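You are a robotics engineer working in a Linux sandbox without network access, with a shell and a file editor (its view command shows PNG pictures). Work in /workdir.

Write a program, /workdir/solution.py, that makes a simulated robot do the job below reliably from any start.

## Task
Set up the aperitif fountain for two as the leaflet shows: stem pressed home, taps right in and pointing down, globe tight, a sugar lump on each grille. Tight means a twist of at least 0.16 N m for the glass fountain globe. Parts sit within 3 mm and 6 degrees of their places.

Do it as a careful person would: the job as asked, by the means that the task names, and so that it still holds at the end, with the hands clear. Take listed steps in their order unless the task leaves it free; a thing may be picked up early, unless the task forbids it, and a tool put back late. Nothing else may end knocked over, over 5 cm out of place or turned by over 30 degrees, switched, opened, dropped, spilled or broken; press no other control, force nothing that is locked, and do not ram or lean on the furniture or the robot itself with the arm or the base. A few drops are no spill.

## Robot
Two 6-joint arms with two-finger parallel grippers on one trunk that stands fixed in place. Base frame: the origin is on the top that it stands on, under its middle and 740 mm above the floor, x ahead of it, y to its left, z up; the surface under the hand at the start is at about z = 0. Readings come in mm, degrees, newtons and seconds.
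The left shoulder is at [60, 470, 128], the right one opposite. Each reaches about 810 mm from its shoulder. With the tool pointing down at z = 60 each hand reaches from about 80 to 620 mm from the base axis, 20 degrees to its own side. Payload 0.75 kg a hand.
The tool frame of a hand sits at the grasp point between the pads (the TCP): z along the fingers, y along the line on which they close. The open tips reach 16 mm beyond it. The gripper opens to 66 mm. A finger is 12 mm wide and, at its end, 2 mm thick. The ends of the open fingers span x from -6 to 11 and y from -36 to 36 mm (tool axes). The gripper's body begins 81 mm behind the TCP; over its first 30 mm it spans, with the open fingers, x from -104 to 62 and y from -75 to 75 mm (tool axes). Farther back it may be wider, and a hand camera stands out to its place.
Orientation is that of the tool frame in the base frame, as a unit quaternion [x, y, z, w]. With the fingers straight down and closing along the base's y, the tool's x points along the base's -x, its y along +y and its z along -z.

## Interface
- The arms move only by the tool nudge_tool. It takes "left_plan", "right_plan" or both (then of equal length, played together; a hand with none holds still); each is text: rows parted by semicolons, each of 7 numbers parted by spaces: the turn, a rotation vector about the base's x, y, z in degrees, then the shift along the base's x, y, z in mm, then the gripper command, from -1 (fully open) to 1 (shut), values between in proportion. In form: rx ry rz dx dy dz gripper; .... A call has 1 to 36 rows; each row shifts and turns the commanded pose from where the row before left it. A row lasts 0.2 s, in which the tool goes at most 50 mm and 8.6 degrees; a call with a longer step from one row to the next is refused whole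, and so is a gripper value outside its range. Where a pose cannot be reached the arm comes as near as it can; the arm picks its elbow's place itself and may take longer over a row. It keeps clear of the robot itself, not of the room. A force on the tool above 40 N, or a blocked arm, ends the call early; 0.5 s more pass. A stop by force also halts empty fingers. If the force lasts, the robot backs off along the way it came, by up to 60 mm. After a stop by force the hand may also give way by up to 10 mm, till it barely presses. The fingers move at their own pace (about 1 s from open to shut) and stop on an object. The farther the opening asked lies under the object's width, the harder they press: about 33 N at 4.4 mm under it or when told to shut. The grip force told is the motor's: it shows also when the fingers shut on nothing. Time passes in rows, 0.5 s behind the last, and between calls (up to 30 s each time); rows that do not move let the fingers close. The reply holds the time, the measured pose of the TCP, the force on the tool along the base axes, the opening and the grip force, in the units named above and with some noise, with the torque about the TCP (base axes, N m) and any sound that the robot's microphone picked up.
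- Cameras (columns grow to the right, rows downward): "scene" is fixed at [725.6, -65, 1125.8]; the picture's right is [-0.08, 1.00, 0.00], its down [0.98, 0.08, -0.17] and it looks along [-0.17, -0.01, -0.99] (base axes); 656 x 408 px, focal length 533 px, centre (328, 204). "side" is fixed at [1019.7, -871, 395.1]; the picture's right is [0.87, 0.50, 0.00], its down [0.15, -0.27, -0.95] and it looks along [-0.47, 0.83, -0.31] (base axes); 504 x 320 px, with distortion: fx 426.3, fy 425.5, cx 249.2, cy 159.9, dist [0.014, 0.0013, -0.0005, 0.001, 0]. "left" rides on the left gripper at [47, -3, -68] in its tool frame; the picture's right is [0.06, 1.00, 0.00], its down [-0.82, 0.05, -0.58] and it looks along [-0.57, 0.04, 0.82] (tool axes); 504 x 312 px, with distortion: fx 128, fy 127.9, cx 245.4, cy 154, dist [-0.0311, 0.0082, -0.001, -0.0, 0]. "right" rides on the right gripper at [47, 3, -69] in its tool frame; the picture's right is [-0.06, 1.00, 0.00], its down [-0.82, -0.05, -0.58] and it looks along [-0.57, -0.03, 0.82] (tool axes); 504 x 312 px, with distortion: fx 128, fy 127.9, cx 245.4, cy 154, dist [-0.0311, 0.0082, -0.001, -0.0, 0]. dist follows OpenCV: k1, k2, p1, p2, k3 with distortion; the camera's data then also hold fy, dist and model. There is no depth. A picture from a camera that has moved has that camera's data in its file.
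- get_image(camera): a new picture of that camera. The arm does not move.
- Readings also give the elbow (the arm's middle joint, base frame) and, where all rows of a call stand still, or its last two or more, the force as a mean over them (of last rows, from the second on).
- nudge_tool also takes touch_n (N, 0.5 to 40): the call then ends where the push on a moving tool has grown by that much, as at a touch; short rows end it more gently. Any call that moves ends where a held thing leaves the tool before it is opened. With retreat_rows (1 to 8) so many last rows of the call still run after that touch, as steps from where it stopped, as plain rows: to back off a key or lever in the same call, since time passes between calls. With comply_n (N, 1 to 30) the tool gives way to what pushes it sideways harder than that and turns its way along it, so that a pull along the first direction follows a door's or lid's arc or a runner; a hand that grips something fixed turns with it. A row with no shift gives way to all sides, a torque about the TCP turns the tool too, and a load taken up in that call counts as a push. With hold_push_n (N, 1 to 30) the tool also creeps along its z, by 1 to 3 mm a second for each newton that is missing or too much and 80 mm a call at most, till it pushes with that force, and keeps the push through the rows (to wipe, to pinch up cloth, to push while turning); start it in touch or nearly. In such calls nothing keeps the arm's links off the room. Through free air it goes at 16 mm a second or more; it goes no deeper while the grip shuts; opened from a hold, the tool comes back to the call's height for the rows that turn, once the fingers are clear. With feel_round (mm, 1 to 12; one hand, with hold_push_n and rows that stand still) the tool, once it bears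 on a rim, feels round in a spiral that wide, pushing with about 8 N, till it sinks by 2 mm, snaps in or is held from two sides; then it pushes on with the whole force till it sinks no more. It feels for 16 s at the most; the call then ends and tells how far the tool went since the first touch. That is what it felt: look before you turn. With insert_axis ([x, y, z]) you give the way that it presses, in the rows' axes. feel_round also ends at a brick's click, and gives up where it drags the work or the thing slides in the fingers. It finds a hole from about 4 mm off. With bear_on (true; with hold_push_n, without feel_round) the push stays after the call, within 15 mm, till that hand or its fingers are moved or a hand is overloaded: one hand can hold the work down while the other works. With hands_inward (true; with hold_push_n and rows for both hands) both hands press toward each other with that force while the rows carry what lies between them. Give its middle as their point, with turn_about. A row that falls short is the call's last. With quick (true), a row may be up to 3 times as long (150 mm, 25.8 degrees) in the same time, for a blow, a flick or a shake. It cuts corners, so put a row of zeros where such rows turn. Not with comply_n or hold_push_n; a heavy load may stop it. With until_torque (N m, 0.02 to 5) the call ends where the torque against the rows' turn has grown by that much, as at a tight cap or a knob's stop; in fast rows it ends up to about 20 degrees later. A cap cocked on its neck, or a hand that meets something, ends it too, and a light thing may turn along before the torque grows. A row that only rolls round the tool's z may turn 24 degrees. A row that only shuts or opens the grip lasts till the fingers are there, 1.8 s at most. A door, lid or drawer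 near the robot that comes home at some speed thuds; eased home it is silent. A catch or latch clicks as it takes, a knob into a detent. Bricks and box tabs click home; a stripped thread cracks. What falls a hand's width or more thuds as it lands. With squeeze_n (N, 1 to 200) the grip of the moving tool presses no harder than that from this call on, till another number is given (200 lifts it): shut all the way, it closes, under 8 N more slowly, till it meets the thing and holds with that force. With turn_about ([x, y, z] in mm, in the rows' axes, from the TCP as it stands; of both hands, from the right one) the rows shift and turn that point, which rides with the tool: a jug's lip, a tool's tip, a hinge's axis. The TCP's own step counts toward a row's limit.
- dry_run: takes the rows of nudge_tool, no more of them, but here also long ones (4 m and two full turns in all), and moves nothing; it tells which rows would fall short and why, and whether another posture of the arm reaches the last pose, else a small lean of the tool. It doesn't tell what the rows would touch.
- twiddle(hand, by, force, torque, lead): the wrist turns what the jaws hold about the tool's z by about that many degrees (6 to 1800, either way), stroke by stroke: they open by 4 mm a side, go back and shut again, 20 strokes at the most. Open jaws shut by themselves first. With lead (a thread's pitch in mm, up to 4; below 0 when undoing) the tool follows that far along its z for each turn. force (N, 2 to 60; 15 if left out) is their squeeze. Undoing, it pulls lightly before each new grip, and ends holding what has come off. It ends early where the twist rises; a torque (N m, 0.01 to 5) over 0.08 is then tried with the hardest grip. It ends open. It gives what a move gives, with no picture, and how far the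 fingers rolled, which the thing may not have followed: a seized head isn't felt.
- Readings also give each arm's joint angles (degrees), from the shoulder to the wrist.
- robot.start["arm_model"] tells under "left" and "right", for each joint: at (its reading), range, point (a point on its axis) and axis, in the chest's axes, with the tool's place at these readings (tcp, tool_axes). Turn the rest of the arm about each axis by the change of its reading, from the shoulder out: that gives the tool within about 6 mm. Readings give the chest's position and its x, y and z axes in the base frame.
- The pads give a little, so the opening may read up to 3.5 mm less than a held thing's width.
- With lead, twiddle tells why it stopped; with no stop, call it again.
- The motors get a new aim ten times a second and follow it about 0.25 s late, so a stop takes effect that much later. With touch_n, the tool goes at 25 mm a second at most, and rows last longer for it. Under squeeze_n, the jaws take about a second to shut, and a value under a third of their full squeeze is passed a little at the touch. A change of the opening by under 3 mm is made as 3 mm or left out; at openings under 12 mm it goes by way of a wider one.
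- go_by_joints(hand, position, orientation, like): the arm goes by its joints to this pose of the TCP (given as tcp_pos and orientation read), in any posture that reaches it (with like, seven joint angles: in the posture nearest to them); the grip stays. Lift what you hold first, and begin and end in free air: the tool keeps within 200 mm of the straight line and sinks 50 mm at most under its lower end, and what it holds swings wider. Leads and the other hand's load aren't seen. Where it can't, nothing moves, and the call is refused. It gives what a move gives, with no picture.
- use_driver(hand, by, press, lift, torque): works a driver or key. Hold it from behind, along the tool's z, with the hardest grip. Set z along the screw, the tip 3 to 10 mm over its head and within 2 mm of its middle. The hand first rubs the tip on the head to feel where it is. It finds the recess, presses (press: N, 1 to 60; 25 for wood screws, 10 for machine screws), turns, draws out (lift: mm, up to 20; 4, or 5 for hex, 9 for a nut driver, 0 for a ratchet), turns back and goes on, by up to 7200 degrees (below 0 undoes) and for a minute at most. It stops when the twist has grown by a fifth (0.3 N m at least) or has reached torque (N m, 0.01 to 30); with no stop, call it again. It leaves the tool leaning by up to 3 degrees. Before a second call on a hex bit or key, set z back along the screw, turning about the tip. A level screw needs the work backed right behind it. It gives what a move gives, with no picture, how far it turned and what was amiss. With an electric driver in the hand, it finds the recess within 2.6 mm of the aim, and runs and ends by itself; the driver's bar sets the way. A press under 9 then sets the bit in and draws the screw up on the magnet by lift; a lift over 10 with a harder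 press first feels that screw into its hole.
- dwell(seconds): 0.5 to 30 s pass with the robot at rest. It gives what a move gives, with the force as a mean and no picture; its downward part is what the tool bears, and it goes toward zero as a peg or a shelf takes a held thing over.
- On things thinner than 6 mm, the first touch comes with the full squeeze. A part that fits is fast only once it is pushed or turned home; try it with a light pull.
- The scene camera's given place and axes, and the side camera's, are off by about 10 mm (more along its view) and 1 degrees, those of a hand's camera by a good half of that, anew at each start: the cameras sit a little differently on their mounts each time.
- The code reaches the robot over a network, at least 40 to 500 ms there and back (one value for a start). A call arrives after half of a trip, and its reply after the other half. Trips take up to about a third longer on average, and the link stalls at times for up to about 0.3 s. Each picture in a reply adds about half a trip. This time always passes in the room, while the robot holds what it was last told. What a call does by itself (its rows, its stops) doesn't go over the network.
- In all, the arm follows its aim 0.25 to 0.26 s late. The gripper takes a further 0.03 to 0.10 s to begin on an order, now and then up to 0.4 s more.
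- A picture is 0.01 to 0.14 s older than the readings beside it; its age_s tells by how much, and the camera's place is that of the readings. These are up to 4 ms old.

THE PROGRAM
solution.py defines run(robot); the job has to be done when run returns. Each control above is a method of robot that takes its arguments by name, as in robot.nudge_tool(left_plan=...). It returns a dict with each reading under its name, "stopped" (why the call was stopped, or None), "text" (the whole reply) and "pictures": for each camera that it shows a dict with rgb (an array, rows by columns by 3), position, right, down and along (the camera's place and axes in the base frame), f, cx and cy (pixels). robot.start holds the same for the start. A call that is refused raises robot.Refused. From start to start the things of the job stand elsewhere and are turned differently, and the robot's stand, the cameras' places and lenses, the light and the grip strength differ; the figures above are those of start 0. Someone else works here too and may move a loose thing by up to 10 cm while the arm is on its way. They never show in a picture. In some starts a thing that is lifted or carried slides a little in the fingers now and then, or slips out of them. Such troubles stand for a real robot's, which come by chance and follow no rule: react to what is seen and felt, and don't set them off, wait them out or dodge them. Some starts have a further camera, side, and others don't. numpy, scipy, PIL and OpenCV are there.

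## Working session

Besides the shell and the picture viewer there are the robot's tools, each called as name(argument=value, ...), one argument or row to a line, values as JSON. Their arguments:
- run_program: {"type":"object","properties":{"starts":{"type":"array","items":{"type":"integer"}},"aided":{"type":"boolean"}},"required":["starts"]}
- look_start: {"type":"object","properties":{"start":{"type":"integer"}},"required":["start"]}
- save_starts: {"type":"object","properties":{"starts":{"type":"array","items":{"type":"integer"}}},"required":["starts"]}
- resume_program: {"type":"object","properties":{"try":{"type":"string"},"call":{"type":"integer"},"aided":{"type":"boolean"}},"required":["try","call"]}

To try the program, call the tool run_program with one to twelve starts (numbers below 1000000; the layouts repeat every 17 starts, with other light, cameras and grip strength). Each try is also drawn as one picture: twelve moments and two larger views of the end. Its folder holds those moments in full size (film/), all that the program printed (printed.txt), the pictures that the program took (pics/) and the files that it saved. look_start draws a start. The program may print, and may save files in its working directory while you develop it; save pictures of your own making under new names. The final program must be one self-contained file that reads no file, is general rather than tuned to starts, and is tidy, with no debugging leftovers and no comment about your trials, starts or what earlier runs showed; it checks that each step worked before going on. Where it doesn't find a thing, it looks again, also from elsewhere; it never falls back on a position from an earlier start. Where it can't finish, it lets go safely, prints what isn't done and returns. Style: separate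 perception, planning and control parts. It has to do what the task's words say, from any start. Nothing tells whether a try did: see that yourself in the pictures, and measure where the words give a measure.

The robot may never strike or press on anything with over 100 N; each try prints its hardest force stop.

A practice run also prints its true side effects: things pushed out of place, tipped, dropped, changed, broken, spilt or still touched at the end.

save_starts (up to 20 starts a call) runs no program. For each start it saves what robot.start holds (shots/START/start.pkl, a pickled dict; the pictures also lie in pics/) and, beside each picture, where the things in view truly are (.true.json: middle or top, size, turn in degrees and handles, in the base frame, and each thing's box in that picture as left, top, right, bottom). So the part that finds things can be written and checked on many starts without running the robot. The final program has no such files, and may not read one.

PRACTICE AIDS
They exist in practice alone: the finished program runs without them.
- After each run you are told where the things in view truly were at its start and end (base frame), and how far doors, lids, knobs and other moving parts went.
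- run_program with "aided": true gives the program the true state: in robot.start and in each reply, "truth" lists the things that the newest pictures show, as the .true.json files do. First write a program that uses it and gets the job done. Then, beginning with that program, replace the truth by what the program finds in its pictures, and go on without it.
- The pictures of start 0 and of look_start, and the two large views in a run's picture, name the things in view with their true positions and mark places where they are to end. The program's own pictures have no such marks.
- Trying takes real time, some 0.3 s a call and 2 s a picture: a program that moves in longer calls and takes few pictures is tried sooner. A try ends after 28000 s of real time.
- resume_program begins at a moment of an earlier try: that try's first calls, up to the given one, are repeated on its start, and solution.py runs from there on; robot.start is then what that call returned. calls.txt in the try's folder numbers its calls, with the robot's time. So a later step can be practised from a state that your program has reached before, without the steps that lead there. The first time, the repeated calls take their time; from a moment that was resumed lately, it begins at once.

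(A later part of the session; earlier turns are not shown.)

```bash
cd /workdir && cat src/04_parts.py src/04_parts2.py
```

```text
def finger_shape(side):
    """One finger, with the origin on the tool's axis moved out by half of the opening."""
    def p(x, y, z):
        return np.array([x, side * y, z])

    shape, inner = Shape(1.0, shade=-1), -side * Y
    shape.edge(p(-2.4, 0, 16), p(-27.8, 7, -55), inner, -X)
    shape.edge(p(7.4, 2.1, 16), p(18.4, 25.7, -38), X, Z - inner)
    shape.edge(p(-2.4, 0, 16), p(7.4, 0, 16), inner, Z)
    shape.edge(p(-19.5, 7.7, -65), p(-19.5, 7.7, -78), inner, -X)
    shape.edge(p(0.7, 1.9, -3.3), p(-18.3, 7.3, -55.4), inner, inner)
    shape.edge(p(15.9, 7.3, -55.4), p(-18.3, 7.3, -55.4), inner, inner)
    spokes = np.array([[np.cos(a), 0, np.sin(a)] for a in np.linspace(-60, 20, 12) * RAD])
    bulge = p(16.1, 26.7, -49) + 10.27 * spokes
    for a, b, spoke in zip(bulge, bulge[1:], spokes):
        shape.edge(a, b, spoke, -inner)
    blade = [p(-2.4, 0, 16), p(7.4, 0, 16), p(-2.4, 2.1, 16), p(7.4, 2.1, 16),
             p(17.5, 5.4, -38), p(18.4, 25.7, -38), p(-27.8, 7, -55), p(-24, 26.7, -55), p(16, 7, -55)]
    root = [p(x, y, z) for y in (7.7, 26.7) for x, z in ((22, -41), (26.4, -49), (20, -81), (-19.5, -81), (-19.5, -50))]
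    return shape.solid(blade).solid(root).finish()


FINGERS = {side: finger_shape(side) for side in (1, -1)}

EYE, GAZE = np.array([47, 0, -68]), unit([-0.57, 0, 0.82])    # about where the camera sits and looks, in tool axes

# Balls that cover the gripper and one finger (y from the pad outward): x, y, z, radius, margin.
GRIPPER_BALLS = np.array([[0, y, -92, 20, 7] for y in (-62, -37, -12, 12, 37, 62)] + [
    [-82, 0, -104, 28, 7], [-50, 0, -112, 22, 7], [52, 0, -76, 14, 6], [35, 0, -88, 11, 6],
    [0, 0, -125, 32, 8], [0, 0, -160, 30, 8], [0, 0, -200, 36, 10]], float)
FINGER_BALLS = np.array([
    [-0.4, 1.2, 14, 2, 0.8], [5.4, 1.2, 14, 2, 0.8], [-1, 2, 10, 3, 0.8], [5, 2, 10, 3, 0.8],
    [-2, 3.2, 5, 4, 0.8], [5.5, 3.2, 5, 4, 0.8], [-4, 5.8, -3, 5.2, 1], [6, 5.8, -3, 5.2, 1],
    [-6, 9.5, -15, 7.5, 1.5], [6.5, 9.5, -15, 7.5, 1.5], [-9, 13.5, -30, 10, 2], [7, 13.5, -30, 10, 2],
    [-16, 17, -49, 12, 3], [0, 17, -49, 12, 3], [15, 17, -49, 12, 3], [-9, 17, -69, 13, 3], [9, 17, -69, 13, 3]])


def gripper_balls(gap):
    fingers = [(FINGER_BALLS + [0, gap / 2, 0, 0, 0]) * [1, side, 1, 1, 1] for side in (1, -1)]
    return np.vstack([GRIPPER_BALLS, *fingers])


def arm_balls(arm, joints, at_tool):
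    """Centres, radii and margins of balls that cover an arm, and of those given in its tool's axes."""
    links = arm.links(joints)
    upper = np.outer(np.linspace(0.3, 1, 6), Z * arm.upper)
    fore = np.outer(np.linspace(0.15, 0.87, 7), Z * arm.fore)
    centres = [apply(links[1], upper), apply(links[2], fore), apply(links[-1], at_tool[:, :3])]
    return (np.concatenate(centres, -2), np.concatenate([[45] * 6, [34] * 7, at_tool[:, 3]]),
            np.concatenate([[15] * 13, at_tool[:, 4]]))


class Balls:
    """Balls in the room, which can be in the way like a shape."""

    def __init__(self, centres, radii):
        self.centres, self.radii = centres, radii
        self.middle = centres.mean(0)
        self.radius = (norm(centres - self.middle) + radii).max()

    def clearance(self, points):
        return (cdist(points, self.centres) - self.radii).min(1)

    def hides(self, eye, points, slack=0.0):
        rays, centres = points - eye, self.centres - eye
        reach, lengths = rays @ centres.T, (rays * rays).sum(1)[:, None]
        share = np.clip(reach / lengths, 0, 1)
        return ((centres * centres).sum(1) - 2 * share * reach + share ** 2 * lengths < (self.radii - slack) ** 2).any(1)


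class Kind:
    """A kind of thing: its shape, how it can lie, where it can be pinched, and its symmetry."""

    def __init__(self, name, shape, least_match=0.45, ups=(), pinches=(), alike=(np.eye(4),)):
        self.name, self.shape, self.least_match = name, shape.finish(), least_match
        self.ups = ups              # its own directions that may point up when it lies about
        self.pinches = pinches      # middle, closing axis, width and cost
        self.alike = np.array(alike)
        points = shape.rims[:, 0]
        chosen = [points[0]]
        while len(chosen) < 40 and cdist(points, chosen).min(1).max() > 7:
            chosen.append(points[cdist(points, chosen).min(1).argmax()])
        self.balls = np.array([[*point, 3, 0] for point in chosen])


def rounded(length, width, radii):
    """A rectangle with round corners of one radius at +x and another at -x."""
    outline = []
    for quarter, corner in enumerate(rectangle(2, 2)):
        radius, angles = radii[int(corner[0] < 0)], (quarter + np.linspace(0, 1, 7)) * np.pi / 2
        outline.extend(corner * [length / 2 - radius, width / 2 - radius] + radius * np.stack([np.cos(angles), np.sin(angles)], 1))
    return np.array(outline)


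SLAB, SOCKET_TOP, RING_X, BOARD_TOP = 19.5, 38.0, 70.0, 8.0
HEAD_END, HEAD_TOP, TAP_HEIGHT, BARREL_X = 22.0, 155.8, 144.0, 48.0


def plinth_shape():
    shape = Shape(2.0).prism(rounded(250, 120, (45, 29)), 0, SLAB).box(33.8, 27.4, SLAB, SOCKET_TOP)
    shape.mouth(rectangle(21, 15), shift(Z * SOCKET_TOP))
    for side in (1, -1):
        shape.turned([(0, SLAB), (28.8, SLAB), (28.1, 24.4), (0, 24.4)], shift(X * side * RING_X))
        shape.mouth(circle(25.1, 40), shift([side * RING_X, 0, 24.4]))
    return shape


def board_shape(side):
    """The board on the left (side 1) or right (side -1) with the holders on it."""
    shape = Shape(3.0).box(290, 270, 0, BOARD_TOP).box(9.5, 19.6, BOARD_TOP, 29, shift([-36.7 * side, -25, 0]))
    for x in (20, 90):
        shape.turned([(11, BOARD_TOP), (11, 22), (0, 22)], shift([x * side, -25, 0]))
    if side > 0:
        return shape.box(34, 28, BOARD_TOP, 21.5, shift([-30, 70, 0]))
    return shape.turned([(26, BOARD_TOP), (26, 13.7), (0, 13.7)], shift(65 * Y))


def leaflet_shape():
    """The leaning card, from the middle of its lower edge; x points out of its face."""
    shape = Shape(8.0).box(4, 420, 0, 297, turn(Y, -27) @ shift(-2 * X))
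    return shape.solid([(x, y, z) for y in (-210, 210) for x, z in ((-5, 0), (-140, 262), (-195, 0))], opaque=False)


def stem_shape():
    shape = Shape(1.5).box(20, 13.4, 2, 18.2).box(2 * HEAD_END, 24.8, 132.2, HEAD_TOP)
    shape.turned([(0, 18.2), (17, 18.2), (17, 22.4), (7.5, 30.3), (8, 40), (12.4, 55.2), (7.15, 86.6),
                  (7.25, 100), (7.05, 117.5), (12, 132.2)]).turned([(5, HEAD_TOP), (5, 167), (0, 167)])
    for side in (1, -1):
        shape.mouth(rectangle(11.7, 11.7), frame([side * HEAD_END, 0, TAP_HEIGHT], side * X, Z))
    return shape


def glass_shape():
    profile = [(0, 0), (24, 0), (24, 4), (9.4, 14.8), (20.3, 30), (25.8, 61), (25.9, 82), (0, 82)]
    return Shape(1.5, faint=3).turned(profile, opaque=False)


def grille_shape():
    return Shape(1.5).turned([(0, 0), (20, 0), (20, 7), (29.2, 7), (29.2, 10)]).tube(27.8, 29.2, 10, 16)


def tap_shape():
    """From the face of its collar, with x along the pipe."""
    pipe, barrel = frame(np.zeros(3), X, Y), shift(X * BARREL_X)
    shape = Shape(1.0).box(10, 10, -17.3, 0, pipe).turned([(0, 0), (8.8, 0), (8.8, 2.2), (5.65, 2.2), (5.65, 39)], pipe)
    shape.turned([(0, -20.7), (3, -20.7), (4.7, -8.7), (10, -8.7), (10, 12.3), (0, 12.3)], barrel)
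    return shape.mouth(circle(6, 16), barrel @ shift(12.3 * Z))


def key_shape():
    shape = Shape(1.0).box(27.4, 4.6, 21, 29.5)
    return shape.turned([(0, 0), (2.7, 0), (4, 2), (4, 15.5), (8, 15.5), (8, 17), (7, 17), (7, 30), (0, 30)])


def globe_shape():
    shape = Shape(2.0, faint=4).turned([(0, 0), (19, 0), (19, 14), (0, 14)])
    shape.turned([(19, 14), (34.8, 22.7), (46.3, 36.2), (50, 51.8), (46.3, 67.5), (37, 78.7), (28, 86)], opaque=False)
    return shape.turned([(0, 86), (28, 86), (28, 104), (0, 104)]).mouth(circle(23.3, 40), shift(104 * Z))


def leaning(angle):
    return turn(Y, angle)[:3, 2]


def around(middle, axis, first, width, cost, angles):
    """Pinches across a round piece, with the closing axis turned from the first by some angles."""
    return [(middle, apply(turn(axis, angle), first), width, cost) for angle in angles]


HALF_TURN, ROUND = turn(Z, [0, 180]), turn(Z, np.arange(0, 360, 15))

PLINTH = Kind("plinth", plinth_shape(), pinches=[(32 * Z, X, 33.8, 0), (32 * Z, Y, 27.4, 0)])
BOARDS = {"left": Kind("left board", board_shape(1)), "right": Kind("right board", board_shape(-1))}
LEAFLET = Kind("leaflet", leaflet_shape())
STEM = Kind("stem", stem_shape(), 0.35, [Y, X, Z], alike=HALF_TURN,
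            pinches=around(101 * Z, Z, X, 14.4, 0, range(0, 180, 15)) + [(144 * Z, X, 44, 0.7), (144 * Z, Y, 24.8, 0.7)])
GLASS = Kind("glass", glass_shape(), 0.35, [Z, leaning(15), X], [(69 * Z, Y, 51.7, 0)], ROUND)
GRILLE = Kind("grille", grille_shape(), 0.42, [Z, leaning(17)], [(12 * Z, Y, 58.4, 0)], ROUND)
LUMP = Kind("sugar lump", Shape(1.5).box(27, 18, -5.8, 5.8), 0.45, [Z, Y, X], [(3.5 * Z, Y, 18, 0), (3.5 * Z, X, 27, 0.2)],
            turn([0 * Z, X, Y, Z], 180))
TAP = Kind("tap", tap_shape(), 0.35, [Z, leaning(15), Y, -Y, -Z],
           around(23 * X, X, Y, 11.3, 0.2, range(0, 180, 15)) + around([BARREL_X, 0, 1.5], Z, Y, 20, 0, range(-45, 46, 15)))
KEY = Kind("key", key_shape(), 0.33, [Z, [0.3, 1, 0], [-0.3, 1, 0], Y, -Z], alike=HALF_TURN,
           pinches=around(24 * Z, Z, Y, 14, 0, (-15, 0, 15)) + [(25.2 * Z, X, 27.4, 0.3)])
GLOBE = Kind("globe", globe_shape(), 0.42, [Z, leaning(55), leaning(103), leaning(113)], [(96 * Z, Y, 56, 0)], ROUND)
FLAT = (PLINTH, *BOARDS.values())


@dataclasses.dataclass
class Fit:
    """How a kind of part is handled and goes into its seat."""
    way: np.ndarray     # out of the seat, in the part's axes
    tip: np.ndarray     # the point that goes in first
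    depth: float        # how far it goes in
    probe: float        # the push with which it seeks the mouth, in N
    force: float        # the most push with which it goes home, in N
    squeeze: float      # in N
    weight: float       # in N


FITS = {STEM: Fit(Z, 2 * Z, 16, 6, 28, 200, 1.5),
        GLASS: Fit(Z, 0 * Z, 5, 2, 2, 18, 0.8),
        GRILLE: Fit(Z, 0 * Z, 7, 0, 0, 15, 0.3),
        LUMP: Fit(Z, -5.8 * Z, 6, 0, 0, 8, 0),
        TAP: Fit(X, -17.3 * X, 17.3, 4, 10, 200, 0.4),
        KEY: Fit(Z, 0 * Z, 15.5, 4, 14, 200, 0.1),
        GLOBE: Fit(Z, 0 * Z, 11, 3, 3, 25, 2),
        PLINTH: Fit(Z, 0 * Z, 0, 0, 0, 200, 0)}


@dataclasses.dataclass(eq=False)
class Seat:
    """A place for a part on the thing that takes it."""
    host: object
    local: np.ndarray

    def pose(self):
        return self.host.pose() @ self.local


# The leaflet's steps in their order: the part, the kind of thing that takes it, and its places on each of those.
STEPS = ((STEM, PLINTH, [shift(20.3 * Z)]),
         (GLASS, PLINTH, [shift([side * RING_X, 0, SLAB]) for side in (1, -1)]),
         (GRILLE, GLASS, [shift(75 * Z)]),
         (LUMP, GRILLE, [shift(15.8 * Z)]),
         (TAP, STEM, HALF_TURN @ shift([HEAD_END, 0, TAP_HEIGHT])),
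         (KEY, TAP, [shift([BARREL_X, 0, -3.2])]),
         (GLOBE, STEM, [shift(HEAD_TOP * Z)]))
```

```bash
cd /workdir && cat src/05_picture.py src/06_belief.py
```

```text
# ======================================================================================
# Perception
# ======================================================================================

SIDES = ("left", "right")
OTHER = dict(zip(SIDES, SIDES[::-1]))


def read_tcp(reply, side):
    pose = shift(reply[side + "_tcp_pos"])
    pose[:3, :3] = Rotation.from_quat(reply[side + "_orientation"]).as_matrix()
    return pose


def camera_pose(data):
    return frame(data["position"], data["along"], data["right"])


class Picture:
    """One picture with its lens, and the edges in it."""

    ORIENTATIONS = 8

    def __init__(self, camera, data):
        self.camera = camera
        self.rgb = np.asarray(data["rgb"], np.float32)
        self.size = np.array(self.rgb.shape[1::-1])
        self.focal = np.array([data["f"], data.get("fy", data["f"])])
        self.centre = np.array([data["cx"], data["cy"]]) - 0.5
        self.lens = np.asarray(data.get("dist", np.zeros(5)), float)
        self.pose = camera_pose(data)
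        self.smooth = cv2.GaussianBlur(self.rgb, (0, 0), 0.6)
        self._responses = {}

    def pixels(self, points):
        """Where points given in the camera's axes appear; far outside for those behind it."""
        depth = np.maximum(points[..., 2], 1e-3)
        x, y = np.clip(points[..., 0] / depth, -4, 4), np.clip(points[..., 1] / depth, -4, 4)
        k1, k2, p1, p2, _ = self.lens
        r2 = x * x + y * y
        bent = 1 + r2 * (k1 + k2 * r2)
        u = x * bent + 2 * p1 * x * y + p2 * (r2 + 2 * x * x)
        v = y * bent + 2 * p2 * x * y + p1 * (r2 + 2 * y * y)
        return np.stack([u, v], -1) * self.focal + self.centre

    def project(self, points):
        return self.pixels(apply(inverse(self.pose), points))

    def rays(self, pixels):
        """The directions, in outer axes, in which pixels look."""
        pixels = np.asarray(pixels, float)
        flat = (pixels - self.centre) / self.focal
        ones = np.ones(flat.shape[:-1] + (1,))
        for _ in range(6):
            flat = flat + 0.9 * (pixels - self.pixels(np.concatenate([flat, ones], -1))) / self.focal
        return unit(np.concatenate([flat, ones], -1)) @ self.pose[:3, :3].T

    def on_plane(self, pixels, z):
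        rays = self.rays(pixels)
        return place(self.pose) + rays * ((z - self.pose[2, 3]) / np.minimum(rays[..., 2:], -1e-3))

    def inside(self, pixels, margin=3):
        return np.all((pixels > margin) & (pixels < self.size - 1 - margin), -1)

    def sample(self, image, pixels):
        """An image's values at pixels of any shape."""
        flat = pixels.reshape(-1, 2).astype(np.float32)
        grid = np.resize(flat, (len(flat) // 512 + 1, 512, 2))
        values = cv2.remap(image, grid, None, cv2.INTER_LINEAR, borderMode=cv2.BORDER_REPLICATE)
        return values.reshape(-1, *image.shape[2:])[:len(flat)].reshape(pixels.shape[:-1] + image.shape[2:])

    def edges_across(self, pixels, normals, shades, reach, count=4):
        """The strongest edges across each pixel: their offsets along its normal, and their strengths.

        Where shade is 1 only edges count that get darker along the normal, where -1 brighter.
        """
        steps = np.arange(-reach - 1, reach + 1.01, 0.5)
        sideways = np.stack([-normals[:, 1], normals[:, 0]], 1)
        line = pixels[:, None] + steps[:, None] * normals[:, None]
        before, middle, after = (self.sample(self.smooth, line + s * sideways[:, None]) for s in (-1, 0, 1))
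        profile = (before + middle + after) / 3
        change = profile[:, 2:] - profile[:, :-2]
        slope = np.where(change.sum(2) * shades[:, None] > 0, 0, norm(change))
        askew = norm(after - before)[:, 1:-1] / 2
        left, peak, right = slope[:, :-2], slope[:, 1:-1], slope[:, 2:]
        strength = np.where((peak >= left) & (peak > right), peak - 1.2 * askew[:, 1:-1], 0)
        offsets = steps[2:-2] + 0.25 * (right - left) / np.maximum(2 * peak - left - right, 1e-3)
        best = np.argsort(-strength, 1)[:, :count]
        return np.take_along_axis(offsets, best, 1), np.maximum(np.take_along_axis(strength, best, 1), 0)

    def tints(self):
        """Two maps that do not depend on brightness: warmth (wood 1, board -1, grey 0) and greenness."""
        rgb = cv2.GaussianBlur(self.rgb, (0, 0), 0.8) + 1
        shares = (rgb / rgb.sum(2, keepdims=True))[::2, ::2].reshape(-1, 3)
        redness, lit = shares[:, 0] - shares[:, 2], rgb[::2, ::2].max(2).ravel() > 70
        wood, blue = (np.median(np.vstack([shares[lit & chosen], [usual] * 60]), 0) for chosen, usual in (
            (redness > 0.13, (0.45, 0.33, 0.22)), (redness < -0.09, (0.24, 0.34, 0.42))))
        mix = rgb @ np.linalg.inv([wood, blue, unit(np.cross(blue, wood))])
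        total = np.maximum(mix[..., 0] + mix[..., 1], 1)
        return ((mix[..., 0] - mix[..., 1]) / total).astype(np.float32), (mix[..., 2] / total).astype(np.float32)

    def standout(self):
        """How surely each pixel shows something other than table or board, from 0 to 1."""
        warmth, green = self.tints
        return cv2.GaussianBlur(np.clip(np.maximum((0.8 - np.abs(warmth)) / 0.4, (green - 0.006) / 0.012), 0, 1), (0, 0), 1)

    def response(self, spread):
        """For each orientation and pixel, how sure it is that such an edge lies within spread of it."""
        if spread not in self._responses:
            if spread == 0:
                dx, dy = (cv2.Sobel(self.smooth, cv2.CV_32F, *order, scale=0.125) for order in ((1, 0), (0, 1)))
                angles = np.arange(self.ORIENTATIONS) * np.pi / self.ORIENTATIONS
                slopes = np.stack([norm(dx * np.cos(a) + dy * np.sin(a)) for a in angles]).astype(np.float32)
                clear = np.maximum(slopes - 1.5 * np.roll(slopes, self.ORIENTATIONS // 2, 0) - 1.5, 0)
                maps = clear / (clear + 6)
            else:
                disc = cv2.getStructuringElement(cv2.MORPH_ELLIPSE, (2 * spread + 1,) * 2)
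                maps = np.stack([cv2.GaussianBlur(cv2.dilate(m, disc), (0, 0), 0.6 * spread) for m in self.response(0)])
            maps[:, [0, -1]] = maps[:, :, [0, -1]] = maps.mean()
            self._responses[spread] = maps
        return self._responses[spread]

    def respond(self, pixels, normals, spread):
        """The response at pixels to edges with those normals."""
        bins = np.round(heading(normals) / 180 * self.ORIENTATIONS).astype(int) % self.ORIENTATIONS
        u, v = np.moveaxis(np.clip(pixels + 0.5, 0, self.size - 1).astype(int), -1, 0)
        return self.response(spread)[bins, v, u]


class Edges:
    """The edges that a body should show in a picture, and those found near them."""

    def __init__(self, picture, shape, pose, blockers=(), spacing=2.0):
        eye = place(picture.pose)
        self.picture = picture
        local, tangents, outward = shape.outline(apply(inverse(pose), eye))
        points, tangents, outward = apply(pose, local), tangents @ pose[:3, :3].T, outward @ pose[:3, :3].T
        tangents *= np.where((np.cross(points - eye, tangents) * outward).sum(1) < 0, -1, 1)[:, None]
        pixels = picture.project(points)
        runs = (picture.project(points + 0.1 * tangents) - pixels) / 0.1
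        lengths = norm(runs) * shape.step
        keep = picture.inside(pixels) & (np.cumsum(np.minimum(lengths / spacing, 1)) % 1 < lengths / spacing)
        for other, at in blockers:
            middle = apply(at, other.middle) - eye
            rays = points - eye
            nearest = rays * np.clip(rays @ middle / (rays * rays).sum(1), 0, 1)[:, None]
            test = keep & (norm(nearest - middle) < other.radius)
            keep[test] = ~other.hides(apply(inverse(at), eye), apply(inverse(at), points[test]), slack=0.1)
        self.local, self.pixels, self.contours = local[keep], pixels[keep], outward[keep].any(1)
        self.normals = unit(runs[keep] @ [[0, 1], [-1, 0]])
        self.shades = shape.shade * self.contours
        self.count, self.faint = keep.sum(), shape.faint

    def search(self, reach):
        self.offsets, self.strengths = self.picture.edges_across(self.pixels, self.normals, self.shades, reach)
        return self

    def across(self, points):
        return ((self.picture.project(points) - self.pixels) * self.normals).sum(-1)

    def rows(self, pose):
        """How far each edge moves across itself, in pixels, with the body's motion."""
        points = apply(pose, self.local)
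        probes = self.across(points + 0.05 * np.eye(4, 3)[:, None])
        pull = (probes[:3] - probes[3]).T / 0.05
        return np.hstack([pull, np.cross(points, pull)])

    def measure(self, pose, width):
        """Residuals in pixels, their weights, and their change with the body's motion."""
        misses = self.offsets - self.across(apply(pose, self.local))[:, None]
        trust = self.strengths ** 2 / (self.strengths ** 2 + self.faint ** 2)
        merit = trust * np.sqrt(self.strengths) * np.exp(-0.5 * (misses / width) ** 2)
        rows, best = np.arange(self.count), merit.argmax(1)
        residuals = misses[rows, best]
        weights = trust[rows, best] / (1 + (residuals / width) ** 2) ** 2 * np.where(self.contours, 1, 0.6)
        return residuals, weights, self.rows(pose)

    def match(self, pose):
        """The share of the edges that are found where the pose puts them."""
        return self.measure(pose, 1.2)[1].sum() / np.where(self.contours, 1, 0.6).sum()


class Belief:
    """The joint uncertainty of everything that is estimated: an extended Kalman filter."""

    SIZE = 180

    def __init__(self):
        self.error = np.zeros(self.SIZE)
        self.covariance = np.zeros((self.SIZE, self.SIZE))
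        self.members = []

    def claim(self, member, sigma):
        first = self.members[-1].slot.stop if self.members else 0
        self.members.append(member)
        member.slot = slice(first, first + len(sigma))
        self.forget(member.slot, np.diag(np.square(sigma)))

    def forget(self, slot, covariance):
        self.covariance[slot], self.covariance[:, slot] = 0, 0
        self.covariance[slot, slot] = covariance

    def propose(self, link, information, pull):
        """Tries the error that best explains a measured motion; link takes errors to that motion."""
        cross = self.covariance @ link.T
        gain = np.linalg.inv(np.eye(len(link)) + information @ link @ cross)
        self.error = cross @ gain @ (pull + information @ link @ self.error)

    def accept(self, link, information):
        cross = self.covariance @ link.T
        self.covariance -= cross @ np.linalg.solve(np.eye(len(link)) + information @ link @ cross, information) @ cross.T
        self.covariance = (self.covariance + self.covariance.T) / 2
        for member in self.members:
            member.absorb(self.error[member.slot])
        self.discard()

    def discard(self):
        self.error = np.zeros(self.SIZE)


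class Frame:
    """A pose that is estimated, relative to a parent or to the room."""

    def __init__(self, belief, local, sigma, parent=None):
        self.belief, self.local, self.parent = belief, local, parent
        belief.claim(self, sigma)

    def absorb(self, error):
        self.local = nudged(self.local, error) if error.any() else self.local

    def pose(self):
        error = self.belief.error[self.slot]
        local = nudged(self.local, error) if error.any() else self.local
        return self.parent.pose() @ local if self.parent else local

    def motion(self):
        """The motion of space with which it moves for each error of the belief, as columns."""
        if not self.parent:
            columns, outer = np.zeros((6, self.belief.SIZE)), np.eye(4)
        else:
            columns, outer = self.parent.motion(), self.parent.pose()
        columns[:, self.slot] += carried(outer) @ twists(self.local)
        return columns

    def _spread(self, sigma, axes):
        """The covariance of steps of that size in some axes, which are given in the room."""
        if axes is None:
            return np.diag(np.square(sigma))
        inner = inverse(self.parent.pose()) @ axes if self.parent else axes
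        steps = np.linalg.solve(twists(self.local), carried(inner) @ twists(np.eye(4))) * sigma
        return steps @ steps.T

    def reset(self, parent, pose, sigma, axes=None):
        """Puts it at a pose in the room, from now on carried by that parent."""
        self.parent = parent
        self.local = inverse(parent.pose()) @ pose if parent else pose
        self.belief.forget(self.slot, self._spread(sigma, axes))

    def loosen(self, sigma, axes=None):
        self.belief.covariance[self.slot, self.slot] += self._spread(sigma, axes)

    def doubt(self, other, point):
        """How uncertain the place of a point on it is, seen from another frame."""
        link = self.motion() - other.motion()
        link = link[:3] + np.cross(link[3:].T, point).T
        return np.sqrt(np.trace(link @ self.belief.covariance @ link.T))


class Linkage:
    """The true place of an arm's end: each joint is read with an offset, and the arm stands shifted."""

    def __init__(self, belief, arm):
        self.belief, self.arm = belief, arm
        self.values = np.zeros(9)
        self.joints, self.rest = np.zeros(6), np.eye(4)
        belief.claim(self, [0.7, 0.7, 0.7, 3, 3, 3, 9, 9, 5])

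    @property
    def offsets(self):
        return (self.values + self.belief.error[self.slot])[:6]

    @property
    def stand(self):
        return shift((self.values + self.belief.error[self.slot])[6:])

    def absorb(self, error):
        self.values = self.values + error

    def read(self, joints, tcp):
        self.joints, self.rest = joints, inverse(self.arm.tcp(joints)) @ tcp

    def pose(self):
        return self.stand @ self.arm.tcp(self.joints + self.offsets) @ self.rest

    def motion(self):
        columns = np.zeros((6, self.belief.SIZE))
        columns[:, self.slot] = np.hstack([carried(self.stand) @ self.arm.joint_twists(self.joints + self.offsets),
                                           np.eye(6)[:, :3]])
        return columns


class Tool(Frame):
    """The true TCP. It wanders a little about the end of its linkage as the arm moves."""

    WANDER = np.array([0.9, 0.9, 0.9, 0.2, 0.2, 0.2])
    OPEN = 66.0

    def __init__(self, belief, arm):
        super().__init__(belief, np.eye(4), self.WANDER, Linkage(belief, arm))
        self.gap = self.OPEN

    def read(self, joints, tcp, gap):
        kept = np.exp(-np.abs(joints - self.parent.joints).sum() / 60)
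        self.local = nudged(np.eye(4), kept * difference(self.local, np.eye(4)))
        self.belief.covariance[self.slot] *= kept
        self.belief.covariance[:, self.slot] *= kept
        self.loosen(self.WANDER * np.sqrt(1 - kept ** 2))
        self.parent.read(joints, tcp)
        self.gap = gap

    def fingers(self):
        return [(shape, self.pose() @ shift(Y * side * self.gap / 2)) for side, shape in FINGERS.items()]


class Body(Frame):
    """A thing in the room."""

    def __init__(self, belief, kind, pose, sigma):
        super().__init__(belief, pose, sigma)
        self.kind, self.shape = kind, kind.shape
        self.known = True       # false while it has to be looked for
        self.match = None       # the share of its edges that the last picture showed where expected
        self.inspected = False  # whether it has been seen from close by since it was last moved
        self.seat = None

    def middle(self):
        return apply(self.pose(), self.shape.middle)

    def seen(self):
        return (self.match or 0) > self.kind.least_match


def edge_information(residuals, weights, rows, contours, most=40, noise=0.45, swelling=0.3):
    """What edges tell about a motion, as information matrix and pull.

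    Edges next to each other share their errors, so no more than some of them count; and the
    whole contour may look swollen or shrunk by blur.
    """
    weights = weights * min(1, most / max(weights.sum(), 1e-6)) / noise ** 2
    rows = np.column_stack([rows, contours])
    information, pull = rows.T @ (rows * weights[:, None]), rows.T @ (weights * residuals)
    share = information[:-1, -1] / (information[-1, -1] + swelling ** -2)
    return information[:-1, :-1] - np.outer(share, information[-1, :-1]), pull[:-1] - share * pull[-1]


def cross_entropy(score, size, spreads, count=300):
    """The best point of a score over standard normal variables, sought with ever sharper responses."""
    random = np.random.default_rng(0)
    mean, covariance = np.zeros(size), np.eye(size) * 1.5
    for spread in spreads:
        samples = random.multivariate_normal(mean, covariance, count)
        samples[0] = mean
        elite = samples[np.argsort(-score(samples, spread))[:count // 12]]
        mean, covariance = elite.mean(0), np.cov(elite.T) * 1.3 + np.eye(size) * 2e-4
    return mean


def sight(body, camera, picture, blockers):
    """Fits a body's edges in a picture and lets the belief learn from it if they match.

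    Gives the share of the edges that match, or None if too little of the body is in view.
    """
    belief = body.belief
    picture.pose = camera.pose()
    edges = Edges(picture, body.shape, body.pose(), blockers)
    if edges.count < 14:
        return None
    link = body.motion() - camera.motion()
    values, vectors = np.linalg.eigh(link @ belief.covariance @ link.T)
    root = vectors * np.sqrt(np.maximum(values, 1e-14))
    blur = np.sqrt(np.mean(np.square(edges.rows(body.pose()) @ root).sum(1)))
    if blur > 1.6:
        centre = shift(body.middle())
        steps = np.linalg.solve(twists(centre), root)
        thinned = slice(None, None, 1 + edges.count // 120)
        points, normals = apply(inverse(centre) @ body.pose(), edges.local[thinned]), edges.normals[thinned]

        def score(samples, spread):
            pixels = picture.pixels(apply(inverse(picture.pose) @ nudged(centre, samples @ steps.T), points))
            return picture.respond(pixels, normals, spread).mean(1) - 0.003 * np.square(samples).sum(1)

        best = cross_entropy(score, 6, [s for s in (6, 6, 4, 4, 2, 2, 1, 1) if s < 1.3 * blur])
        belief.error = belief.covariance @ link.T @ np.linalg.lstsq(root.T, best, rcond=None)[0]
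    for reach, width in ((5, 2.2), (3, 1.2), (2, 0.8))[int(blur < 0.8):]:
        picture.pose = camera.pose()
        edges = Edges(picture, body.shape, body.pose(), blockers)
        if edges.count < 10:
            belief.discard()
            return None
        edges.search(reach)
        for _ in range(2):
            information, pull = edge_information(*edges.measure(body.pose(), width), edges.contours)
            belief.propose(link, information, pull)
            picture.pose = camera.pose()
    match = edges.match(body.pose())
    surprise = norm(np.linalg.lstsq(root, link @ belief.error, rcond=None)[0])
    if match > body.kind.least_match and surprise < 6.5:
        belief.accept(link, information)
    else:
        belief.discard()
        match = min(match, body.kind.least_match)
    picture.pose = camera.pose()
    return match
```

```bash
cd /workdir && cat src/07_search.py src/08_room.py src/09_space.py src/10_grasp.py
```

```text
def lying_poses(kind, step):
    """Ways in which a thing can lie with its middle over the origin, on the plane z = 0."""
    poses = []
    for up in kind.ups:
        upright = inverse(frame(np.zeros(3), up, X if abs(unit(up)[0]) < 0.7 else Z)) @ shift(-kind.shape.middle)
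        upright = shift(-Z * apply(upright, kind.shape.hull)[:, 2].min()) @ upright
        same = angle_between(kind.alike[:, :3, :3] @ up, up) < 1
        poses.extend(turn(Z, np.arange(0, 360 / same.sum(), step if same.sum() < 5 else 360)) @ upright)
    return poses


def fitness(edges, pixels, spread):
    """How well edges at those pixels agree with the picture's edges and with what stands out in it."""
    picture, rim = edges.picture, edges.contours
    inner, outer = (picture.sample(picture.standout, pixels[..., rim, :] + s * edges.normals[rim]) for s in (-1.5, 2))
    return picture.respond(pixels, edges.normals, spread).mean(-1) + (inner - outer).sum(-1) / max(rim.sum(), 1)


def polish(kind, pose, views):
    """Fits a pose to the edges in several views: pairs of a picture and what may hide things in it.

    Gives the pose, its covariance, the share of edges that match, and a score to compare fits by.
    """
    middle, first = shift(kind.shape.middle), pose
    prior = np.diag(np.array([6, 6, 5, 14, 14, 14.0]) ** -2)
    for reach, width in ((6, 3), (4, 2), (3, 1.2), (2, 0.8)):
        seen = [Edges(picture, kind.shape, pose, blockers) for picture, blockers in views]
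        seen = [edges.search(reach) for edges in seen if edges.count > 5]
        for _ in range(2):
            information, pull = prior.copy(), -prior @ difference(pose @ middle, first @ middle)
            for edges in seen:
                residuals, weights, rows = edges.measure(pose, width)
                more = edge_information(residuals, weights, rows @ twists(pose @ middle), edges.contours)
                information, pull = information + more[0], pull + more[1]
            pose = nudged(pose @ middle, np.linalg.solve(information, pull)) @ inverse(middle)
    if not seen:
        return pose, np.linalg.inv(information), 0, 0
    shares = unit([edges.count for edges in seen]) ** 2
    match = shares @ [edges.match(pose) for edges in seen]
    score = shares @ [fitness(edges, edges.picture.project(apply(pose, edges.local)), 0) for edges in seen]
    return pose, np.linalg.inv(information), match, match + score / 2


def search_pose(kind, spot, views, reach=9):
    """The best fit of a thing that lies near a spot on what bears it."""
    steps = np.arange(-reach, reach + 1, 3)
    shifts = spot + np.array(list(itertools.product(steps, steps, (-3, 3, 9))))
    guesses = []
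    for pose in lying_poses(kind, 8 if kind.shape.radius > 60 else 15):
        scores = np.zeros(len(shifts))
        for picture, blockers in views:
            edges = Edges(picture, kind.shape, shift(spot) @ pose, blockers, spacing=3)
            if edges.count > 5:
                scores += fitness(edges, picture.project(apply(pose, edges.local) + shifts[:, None]), 1)
        guesses.append((scores.max(), shift(shifts[scores.argmax()]) @ pose))
    chosen = []
    for _, pose in sorted(guesses, key=lambda guess: -guess[0]):
        if len(chosen) < 8 and all(distance(pose @ kind.alike, other)[1].min() > 20 for other in chosen):
            chosen.append(pose)
    return max((polish(kind, pose, views) for pose in chosen), key=lambda fit: fit[3])


class Room:
    """What is known of the hands, the cameras and the things on the table."""

    def __init__(self, start):
        self.belief = Belief()
        self.tools = {side: Tool(self.belief, Arm(start, side)) for side in SIDES}
        self.cameras = {"scene": Frame(self.belief, camera_pose(start["pictures"]["scene"]), [10, 10, 16, 1, 1, 1])}
        self.mounts = {side: inverse(read_tcp(start, side)) @ camera_pose(start["pictures"][side]) for side in SIDES}
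        for side, tool in self.tools.items():
            self.cameras[side] = Frame(self.belief, self.mounts[side], [6, 6, 6, 0.5, 0.5, 0.5], tool)
        self.jaws = Body(self.belief, Kind("finger", FINGERS[1]), np.eye(4), np.zeros(6))
        self.bodies, self.clutter = [], []
        self.read(start)

    def read(self, reply):
        for side, tool in self.tools.items():
            joints, tcp = np.delete(reply[side + "_joint angles"], 2), read_tcp(reply, side)
            finer = tool.parent.arm.nearest(tcp, joints)
            if np.abs(finer - joints).max() < 0.25:
                joints = (joints + finer) / 2
            tool.read(joints, tcp, reply[side + "_finger_gap"])

    def read_camera(self, camera, data):
        """A hand's picture tells where that hand has crept to since the last readings."""
        if camera in SIDES:
            linkage = self.tools[camera].parent
            linkage.read(linkage.joints, camera_pose(data) @ inverse(self.mounts[camera]))

    def add(self, kind, pose, sigma):
        self.bodies.append(Body(self.belief, kind, pose, sigma))
        return self.bodies[-1]

    def arm_as_balls(self, side, at_tool):
        linkage = self.tools[side].parent
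        centres, radii, _ = arm_balls(linkage.arm, linkage.joints + linkage.offsets, at_tool)
        return Balls(apply(linkage.stand, centres), radii), np.eye(4)

    def blockers(self, camera, but=None):
        """All that may hide something from a camera."""
        found = [(body.shape, body.pose()) for body in self.bodies if body is not but and body.known]
        for side, tool in self.tools.items():
            found += tool.fingers() + ([] if side == camera else [self.arm_as_balls(side, GRIPPER_BALLS)])
        return found

    def calibrate_mount(self, picture):
        """Finds where a hand's camera sits, from the dark fingers in its picture."""
        tool, camera = self.tools[picture.camera], self.cameras[picture.camera]
        dark = 1 / (1 + np.exp((picture.rgb.max(2) - 85) / 10))
        for size, spreads in ((4, (8, 8, 5, 5, 3, 3, 2, 2)), (1.6, (3, 3, 2, 2))):
            picture.pose = camera.pose()
            seen = [(Edges(picture, shape, pose, spacing=5), pose) for shape, pose in tool.fingers()]
            points = np.vstack([apply(pose, edges.local[edges.contours]) for edges, pose in seen])
            normals = np.vstack([edges.normals[edges.contours] for edges, _ in seen])

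            def score(samples, spread):
                pixels = picture.project(points - size * samples[:, None])
                blurred = cv2.GaussianBlur(dark, (0, 0), spread)
                inner, outer = (picture.sample(blurred, pixels + normals * spread * s) for s in (-1.2, 1.2))
                return (inner - outer).mean(1)

            camera.reset(tool, shift(size * cross_entropy(score, 3, spreads)) @ picture.pose, [1.5] * 3 + [0.45] * 3)
        matches = []
        for shape, pose in tool.fingers() * 2:
            self.jaws.shape = shape
            self.jaws.reset(tool, pose, [0.15] * 3 + [0.1] * 3)
            matches.append(sight(self.jaws, camera, picture, []) or 0)
        return min(matches[2:]) > self.jaws.kind.least_match

    def see(self, picture, bodies=None):
        """Learns from a picture, beginning with the largest things in it."""
        camera = self.cameras[picture.camera]
        picture.pose = camera.pose()

        def looming(body):
            return body.shape.radius / norm(body.middle() - place(picture.pose))

        bodies = [body for body in bodies or self.bodies if body.known and body.kind is not LEAFLET]
        for body in sorted(bodies, key=lambda b: (b.kind not in FLAT, -looming(b))):
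            body.match = None
            if looming(body) * picture.focal[0] > 6:
                body.match = sight(body, camera, picture, self.blockers(picture.camera, body))

    def ground(self, point):
        """The height of the board or the table under a point."""
        boards = [body for body in self.bodies if body.kind in BOARDS.values()]
        return BOARD_TOP * any(np.all(np.abs(apply(inverse(b.pose()), point)[:2]) < (145, 135)) for b in boards)


# ======================================================================================
# Planning
# ======================================================================================

class Space:
    """Where one arm is free to go, as the room is believed to be now. Joint angles are the true ones."""

    def __init__(self, room, side, ignored=(), alone=False):
        self.side, self.tool = side, room.tools[side]
        self.arm = copy.copy(self.tool.parent.arm)
        self.arm.shoulder = apply(self.tool.parent.stand, self.arm.shoulder)
        self.joints = self.tool.parent.joints + self.tool.parent.offsets
        self.load = np.zeros((0, 5))
        self.obstacles = list(room.clutter)
        for body in room.bodies:
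            if body.parent is self.tool:
                self.carry(body.kind, body.local)
            elif body not in ignored and body.known:
                self.obstacles.append((body.shape, body.pose()))
        if not alone:
            self.obstacles.append(room.arm_as_balls(OTHER[side], gripper_balls(room.tools[OTHER[side]].gap)))

    def carry(self, kind, pose_in_tool):
        self.load = np.column_stack([apply(pose_in_tool, kind.balls[:, :3]), kind.balls[:, 3:]])

    def postures(self, poses):
        """The joint angles for tool poses, well away from limits and singularities; else NaN."""
        joints = self.arm.solve(poses)[0]
        good = np.all((joints > self.arm.limits[:, 0] + 9) & (joints < self.arm.limits[:, 1] - 9), -1)
        return np.where((good & (joints[..., 2] > 31) & (joints[..., 4] > 17))[..., None], joints, np.nan)

    @staticmethod
    def strain(joints):
        """A cost that grows toward a stretched elbow, a straight wrist and the ends of the rolls."""
        def under(value, comfortable, span):
            return np.square(np.maximum(comfortable - value, 0) / span)

        rolls = under(-np.abs(joints[..., 3]), -110, 50) + under(-np.abs(joints[..., 5]), -140, 30)
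        return np.nan_to_num(under(joints[..., 2], 58, 20) + under(joints[..., 4], 38, 16) + rolls, nan=np.inf)

    def slack(self, joints, gap, loaded=False, most=40.0):
        """How much room the arm has beyond its margins, in each of many postures."""
        flat = np.reshape(joints, (-1, 6))
        result, reached = np.full(len(flat), -np.inf), np.flatnonzero(~np.isnan(flat[:, 0]))
        at_tool = np.vstack([gripper_balls(gap), self.load]) if loaded else gripper_balls(gap)
        for chunk in np.array_split(reached, 1 + len(reached) // 400) if len(reached) else ():
            centres, radii, margins = arm_balls(self.arm, flat[chunk], at_tool)
            keep_off = np.broadcast_to(radii + margins, centres.shape[:-1])
            free = np.minimum(centres[..., 2] - keep_off, most)
            for shape, pose in self.obstacles:
                near = norm(centres - apply(pose, shape.middle)) - shape.radius - keep_off < free
                if near.any():
                    room = shape.clearance(apply(inverse(pose), centres[near])) - keep_off[near]
                    free[near] = np.minimum(free[near], room)
            result[chunk] = free.min(1)
        return result.reshape(np.shape(joints)[:-1])

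    def _passable(self, starts, ends, gap, wanted):
        """Whether straight joint moves keep clear; wanted gives the slack needed for each TCP place."""
        count = int(np.clip(np.abs(ends - starts).max() / 2.5, 4, 45))
        path = starts + np.linspace(0, 1, count + 1)[1:, None, None] * (ends - starts)
        return np.all(self.slack(path, gap, True, 25) >= wanted(place(self.arm.tcp(path))), 0)

    def route(self, goal, gap):
        """Postures, straight between which the arm and its load get to the goal; None if there are none."""
        ends = np.array([self.joints, goal])
        places, slacks = place(self.arm.tcp(ends)), self.slack(ends, gap, True) - 2
        random = np.random.default_rng(0)
        for comfort, growth in ((22, 0.25), (9, 0.1)):
            def wanted(tcp):
                return np.minimum(comfort, (slacks + growth * norm(tcp[..., None, :] - places)).min(-1))

            if self._passable(ends[:1], ends[1:], gap, wanted)[0]:
                return [goal]
            for spread in (0.4, 1, 1.6):
                between = ends[0] + random.uniform(0, 1, (60, 1)) * (ends[1] - ends[0])
                vias = between + spread * random.normal([0, -14, 0, 0, 0, 0], [12, 12, 16, 18, 16, 18], (60, 6))
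                vias = self.postures(self.arm.tcp(vias))
                vias = vias[self.slack(vias, gap, True) > comfort]
                if not len(vias):
                    continue
                cost = norm((vias[:, None] - ends) * [2, 2, 1.5, 1, 1, 0.7])
                leaving, arriving = (np.flatnonzero(self._passable(end[None], vias, gap, wanted)) for end in ends)
                pairs = sorted(itertools.product(leaving, arriving),
                               key=lambda p: cost[p[0], 0] + cost[p[1], 1] + 1.5 * norm(vias[p[0]] - vias[p[1]]))
                for a, b in pairs[:12]:
                    if a == b or self._passable(vias[[a]], vias[[b]], gap, wanted)[0]:
                        return [vias[a], vias[b], goal]
        return None

    def views(self, point, reach, keep_off):
        """Postures in which the hand's camera sees a point from that far, and the directions it looks in."""
        tilts = [(0, 0)] + list(itertools.product((18, 34, 50, 66, 80), range(0, 360, 30)))
        turns = np.array([turn(Z, bearing) @ turn(Y, 180 - tilt) @ turn(Z, roll)
                          for tilt, bearing in tilts for roll in range(0, 360, 30)])
        aim = unit([-0.22, 0, 1])
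        joints = self.postures(shift(point) @ turns @ shift(-EYE - reach * aim))
        good = self.slack(joints, Tool.OPEN, True) > keep_off
        return joints[good], turns[good, :3, :3] @ aim


def plan_view(room, side, point, reach, earlier=(), keep_off=12, but=None):
    """The best posture to see a point from, and its line of sight, which differs from earlier ones."""
    space = Space(room, side)
    blockers = [(shape, inverse(at)) for shape, at in room.blockers(side, but)]
    around_it = point + 14 * np.vstack([np.eye(3), -np.eye(3), np.zeros((2, 3))])
    best = (np.inf, None, None)
    for more in range(0, 150, 30):
        if more / 25 > best[0]:
            break
        joints, sights = space.views(point, reach + more, keep_off)
        costs = space.strain(joints) + norm(joints - space.joints) / 200 + more / 25
        costs += angle_between(sights, -Z) / (45 if len(earlier) else 25)
        for line in earlier:
            costs += 6 * np.square(sights @ unit(line)) ** 2
        for i in np.argsort(costs)[:30]:
            if costs[i] < best[0]:
                eye, near = point - sights[i] * (reach + more), around_it - sights[i] * 24
                hidden = np.any([shape.hides(apply(at, eye), apply(at, near)) for shape, at in blockers], 0)
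                best = min(best, (costs[i] + 6 * hidden.mean(), joints[i], sights[i]), key=lambda view: view[0])
    return best[1:]


PAD_X = 2.0         # the middle of the pads along the tool's x
HOVER = 19.0        # how far before the mouth of its seat a carried part first stops
BACK_OFF = 38.0     # how far behind a grip the open hand begins and ends


def opening_for(width, taking=True):
    return min(width + (15 if taking else 8), Tool.OPEN)


@functools.cache
def grips(kind):
    """The ways to take a thing: TCP poses in its axes, the widths held, the pinches' middles, and costs."""
    turns = (turn(Z, [0, 180])[:, None] @ turn(Y, np.arange(0, 360, 10))).reshape(-1, 4, 4)
    found = []
    for (middle, axis, width, cost), depth in itertools.product(kind.pinches, (3, 7, 11)):
        poses = frame(middle, axis, Z if abs(axis[2]) < 0.7 else X) @ turn(X, 90) @ turns @ shift([-PAD_X, 0, -depth])
        for gap, back, needed in ((width + 3.5, 0, 0), *((opening_for(width), back, 1.5) for back in (0, 10, 22))):
            balls = gripper_balls(gap)
            room = kind.shape.clearance(apply(poses @ shift(-back * Z), balls[:, :3])) - balls[:, 3]
            poses = poses[np.all(room > needed + (balls[:, 4] > 2) * 3, 1)]
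        found.extend((pose, width, middle, cost + (depth - 3) ** 2 / 130) for pose in poses)
    return [np.array(column) for column in zip(*found)]


class Stop:
    """Tool poses at which a thing might be taken or left, each with the ways to and from it."""

    def __init__(self, space, poses, way, watched=None):
        """poses has a row for each grip; way is the thing's shift to or from there, watched a point to keep in view."""
        self.space, self.taking = space, watched is None
        self.joints = space.postures(np.stack([poses, poses @ shift(-BACK_OFF * Z), shift(way) @ poses]))
        self.costs = np.max(space.strain(self.joints) * np.array([1, 0.7, 0.7])[:, None, None], 0)
        if watched is not None:
            aside = angle_between(apply(inverse(poses), watched) - EYE, GAZE)
            self.costs += np.clip((aside - 36) / 10, 0, 1.5)

    def best(self, row, width):
        """The cost and the column of the best pose in a row that keeps clear of everything."""
        columns = np.flatnonzero(self.costs[row] < np.inf)
        there, behind, under_way = self.joints[:, row, columns]
        opened = self.space.slack(np.stack([there, (2 * there + behind) / 3, behind]), opening_for(width, self.taking)).min(0)
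        slack = np.minimum(opened, self.space.slack(under_way, width))
        costs = np.where(slack > 0, self.costs[row, columns] + np.square(np.maximum(7 - slack, 0) / 6), np.inf)
        return costs.min(), columns[costs.argmin()]


@dataclasses.dataclass
class Transfer:
    """How one hand takes a thing to a goal. The thing's axes are first changed to alike ones."""
    cost: float
    side: str = None
    alike: np.ndarray = None
    grip: np.ndarray = None     # the TCP in the thing's axes
    middle: np.ndarray = None   # the point between the pads, in the tool's axes
    width: float = None
    goal: np.ndarray = None


def plan_transfer(space, kind, pose, goals, way, lift=45 * Z, limit=np.inf):
    """The best way for one arm to take a thing from its pose to one of some goals, which it nears from way."""
    poses, widths, middles, costs = grips(kind)
    ends = (goals[:, None] @ kind.alike).reshape(-1, 4, 4)
    take = Stop(space, pose @ kind.alike @ poses[:, None], lift)
    leave = Stop(space, ends @ poses[:, None], way, apply(goals[0], FITS[kind].tip))
    least = costs + take.costs.min(1) + leave.costs.min(1)
    best = Transfer(limit)
    for row in np.argsort(least):
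        if least[row] >= best.cost - 0.15:
            break
        taking, variant = take.best(row, widths[row])
        if costs[row] + taking + leave.costs[row].min() < best.cost:
            leaving, end = leave.best(row, widths[row])
            if costs[row] + taking + leaving < best.cost:
                turned = kind.alike[end % len(kind.alike)]
                best = Transfer(costs[row] + taking + leaving, space.side, kind.alike[variant] @ inverse(turned),
                                turned @ poses[row], apply(inverse(poses[row]), middles[row]), widths[row],
                                goals[end // len(kind.alike)])
    return best


def plan_seating(room, part, seat):
    """The best transfer of a part to a seat, by either hand."""
    fit, best = FITS[part.kind], Transfer(np.inf)
    way = seat.pose()[:3, :3] @ fit.way * (fit.depth + HOVER)
    for side in SIDES:
        plan = plan_transfer(Space(room, side, [part], alone=True), part.kind, part.pose(), seat.pose()[None], way, limit=best.cost)
        best = plan if plan.side else best
    return best


def plan_plinth(room, plinth):
    """A transfer that slides the plinth to where the arms reach both of its ends well; None if it may stay."""
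    spaces = [Space(room, side, [plinth], alone=True) for side in SIDES]
    shifts = np.array([(x, y, 0) for x in range(0, -130, -10) for y in range(-60, 61, 15)], float)
    goals = shift(shifts) @ plinth.pose()
    slants = turn(Z, [90, -90])[:, None] @ turn(Y, 180 - 46) @ HALF_TURN
    tools = (HALF_TURN @ shift([RING_X, 0, 115]))[:, None] @ slants.reshape(-1, 4, 4)
    left, right = (np.minimum(space.strain(space.postures(goals[:, None, None] @ tools)).min(2), 4) for space in spaces)
    costs = (left + right[:, ::-1]).min(1) + np.where(shifts.any(1), 0.5 + norm(shifts) / 90, 0)
    outline = np.column_stack([rounded(250, 120, (45, 29)), np.full(28, 4)])
    rim = apply(plinth.pose(), np.vstack([along(a, b, 8) for a, b in zip(outline, np.roll(outline, 1, 0))]))

    def clearance(move):
        points = np.vstack([rim + move, rim + move + 14 * Z])
        return min(shape.clearance(apply(inverse(pose), points)).min() for shape, pose in spaces[0].obstacles)

    for i in np.argsort(costs):
        if not shifts[i].any():
            return None
        if all(clearance(move) > min(clearance(0) - 1, 18) for move in [shifts[i], *along(0 * Z, shifts[i], 15)]):
            plans = [plan_transfer(space, PLINTH, plinth.pose(), goals[[i]], 0 * Z, 0 * Z) for space in spaces]
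            if any(plan.side for plan in plans):
                return min(plans, key=lambda plan: plan.cost)
    return None


def plan_stroke(space, pose, choices, costs):
    """The longest turn, clockwise about the z of a pose, that one of some grips allows.

    Gives that grip as it is at the beginning, and the angle.
    """
    step, count = 6, 60
    turned = turn(Z, -step * np.arange(count)) @ choices[:, None]
    joints = space.postures(pose @ turned)
    good = space.strain(joints) < 1.3
    good[good] = space.slack(joints[good], Tool.OPEN) > 5
    onward = good & np.roll(good, -1, 1) & (np.abs(np.roll(joints, -1, 1) - joints).max(2) < 3 * step)
    runs = np.cumprod([np.roll(onward, -i, 1) for i in range(20)], 0)
    strains = np.minimum(space.strain(joints), 9)
    merit = sum(run * (1 - 0.4 * np.roll(strains, -i, 1)) for i, run in enumerate(runs)) - 8 * costs[:, None]
    row, first = np.unravel_index(merit.argmax(), merit.shape)
    return turned[row, first], step * runs[:, row, first].sum()
```

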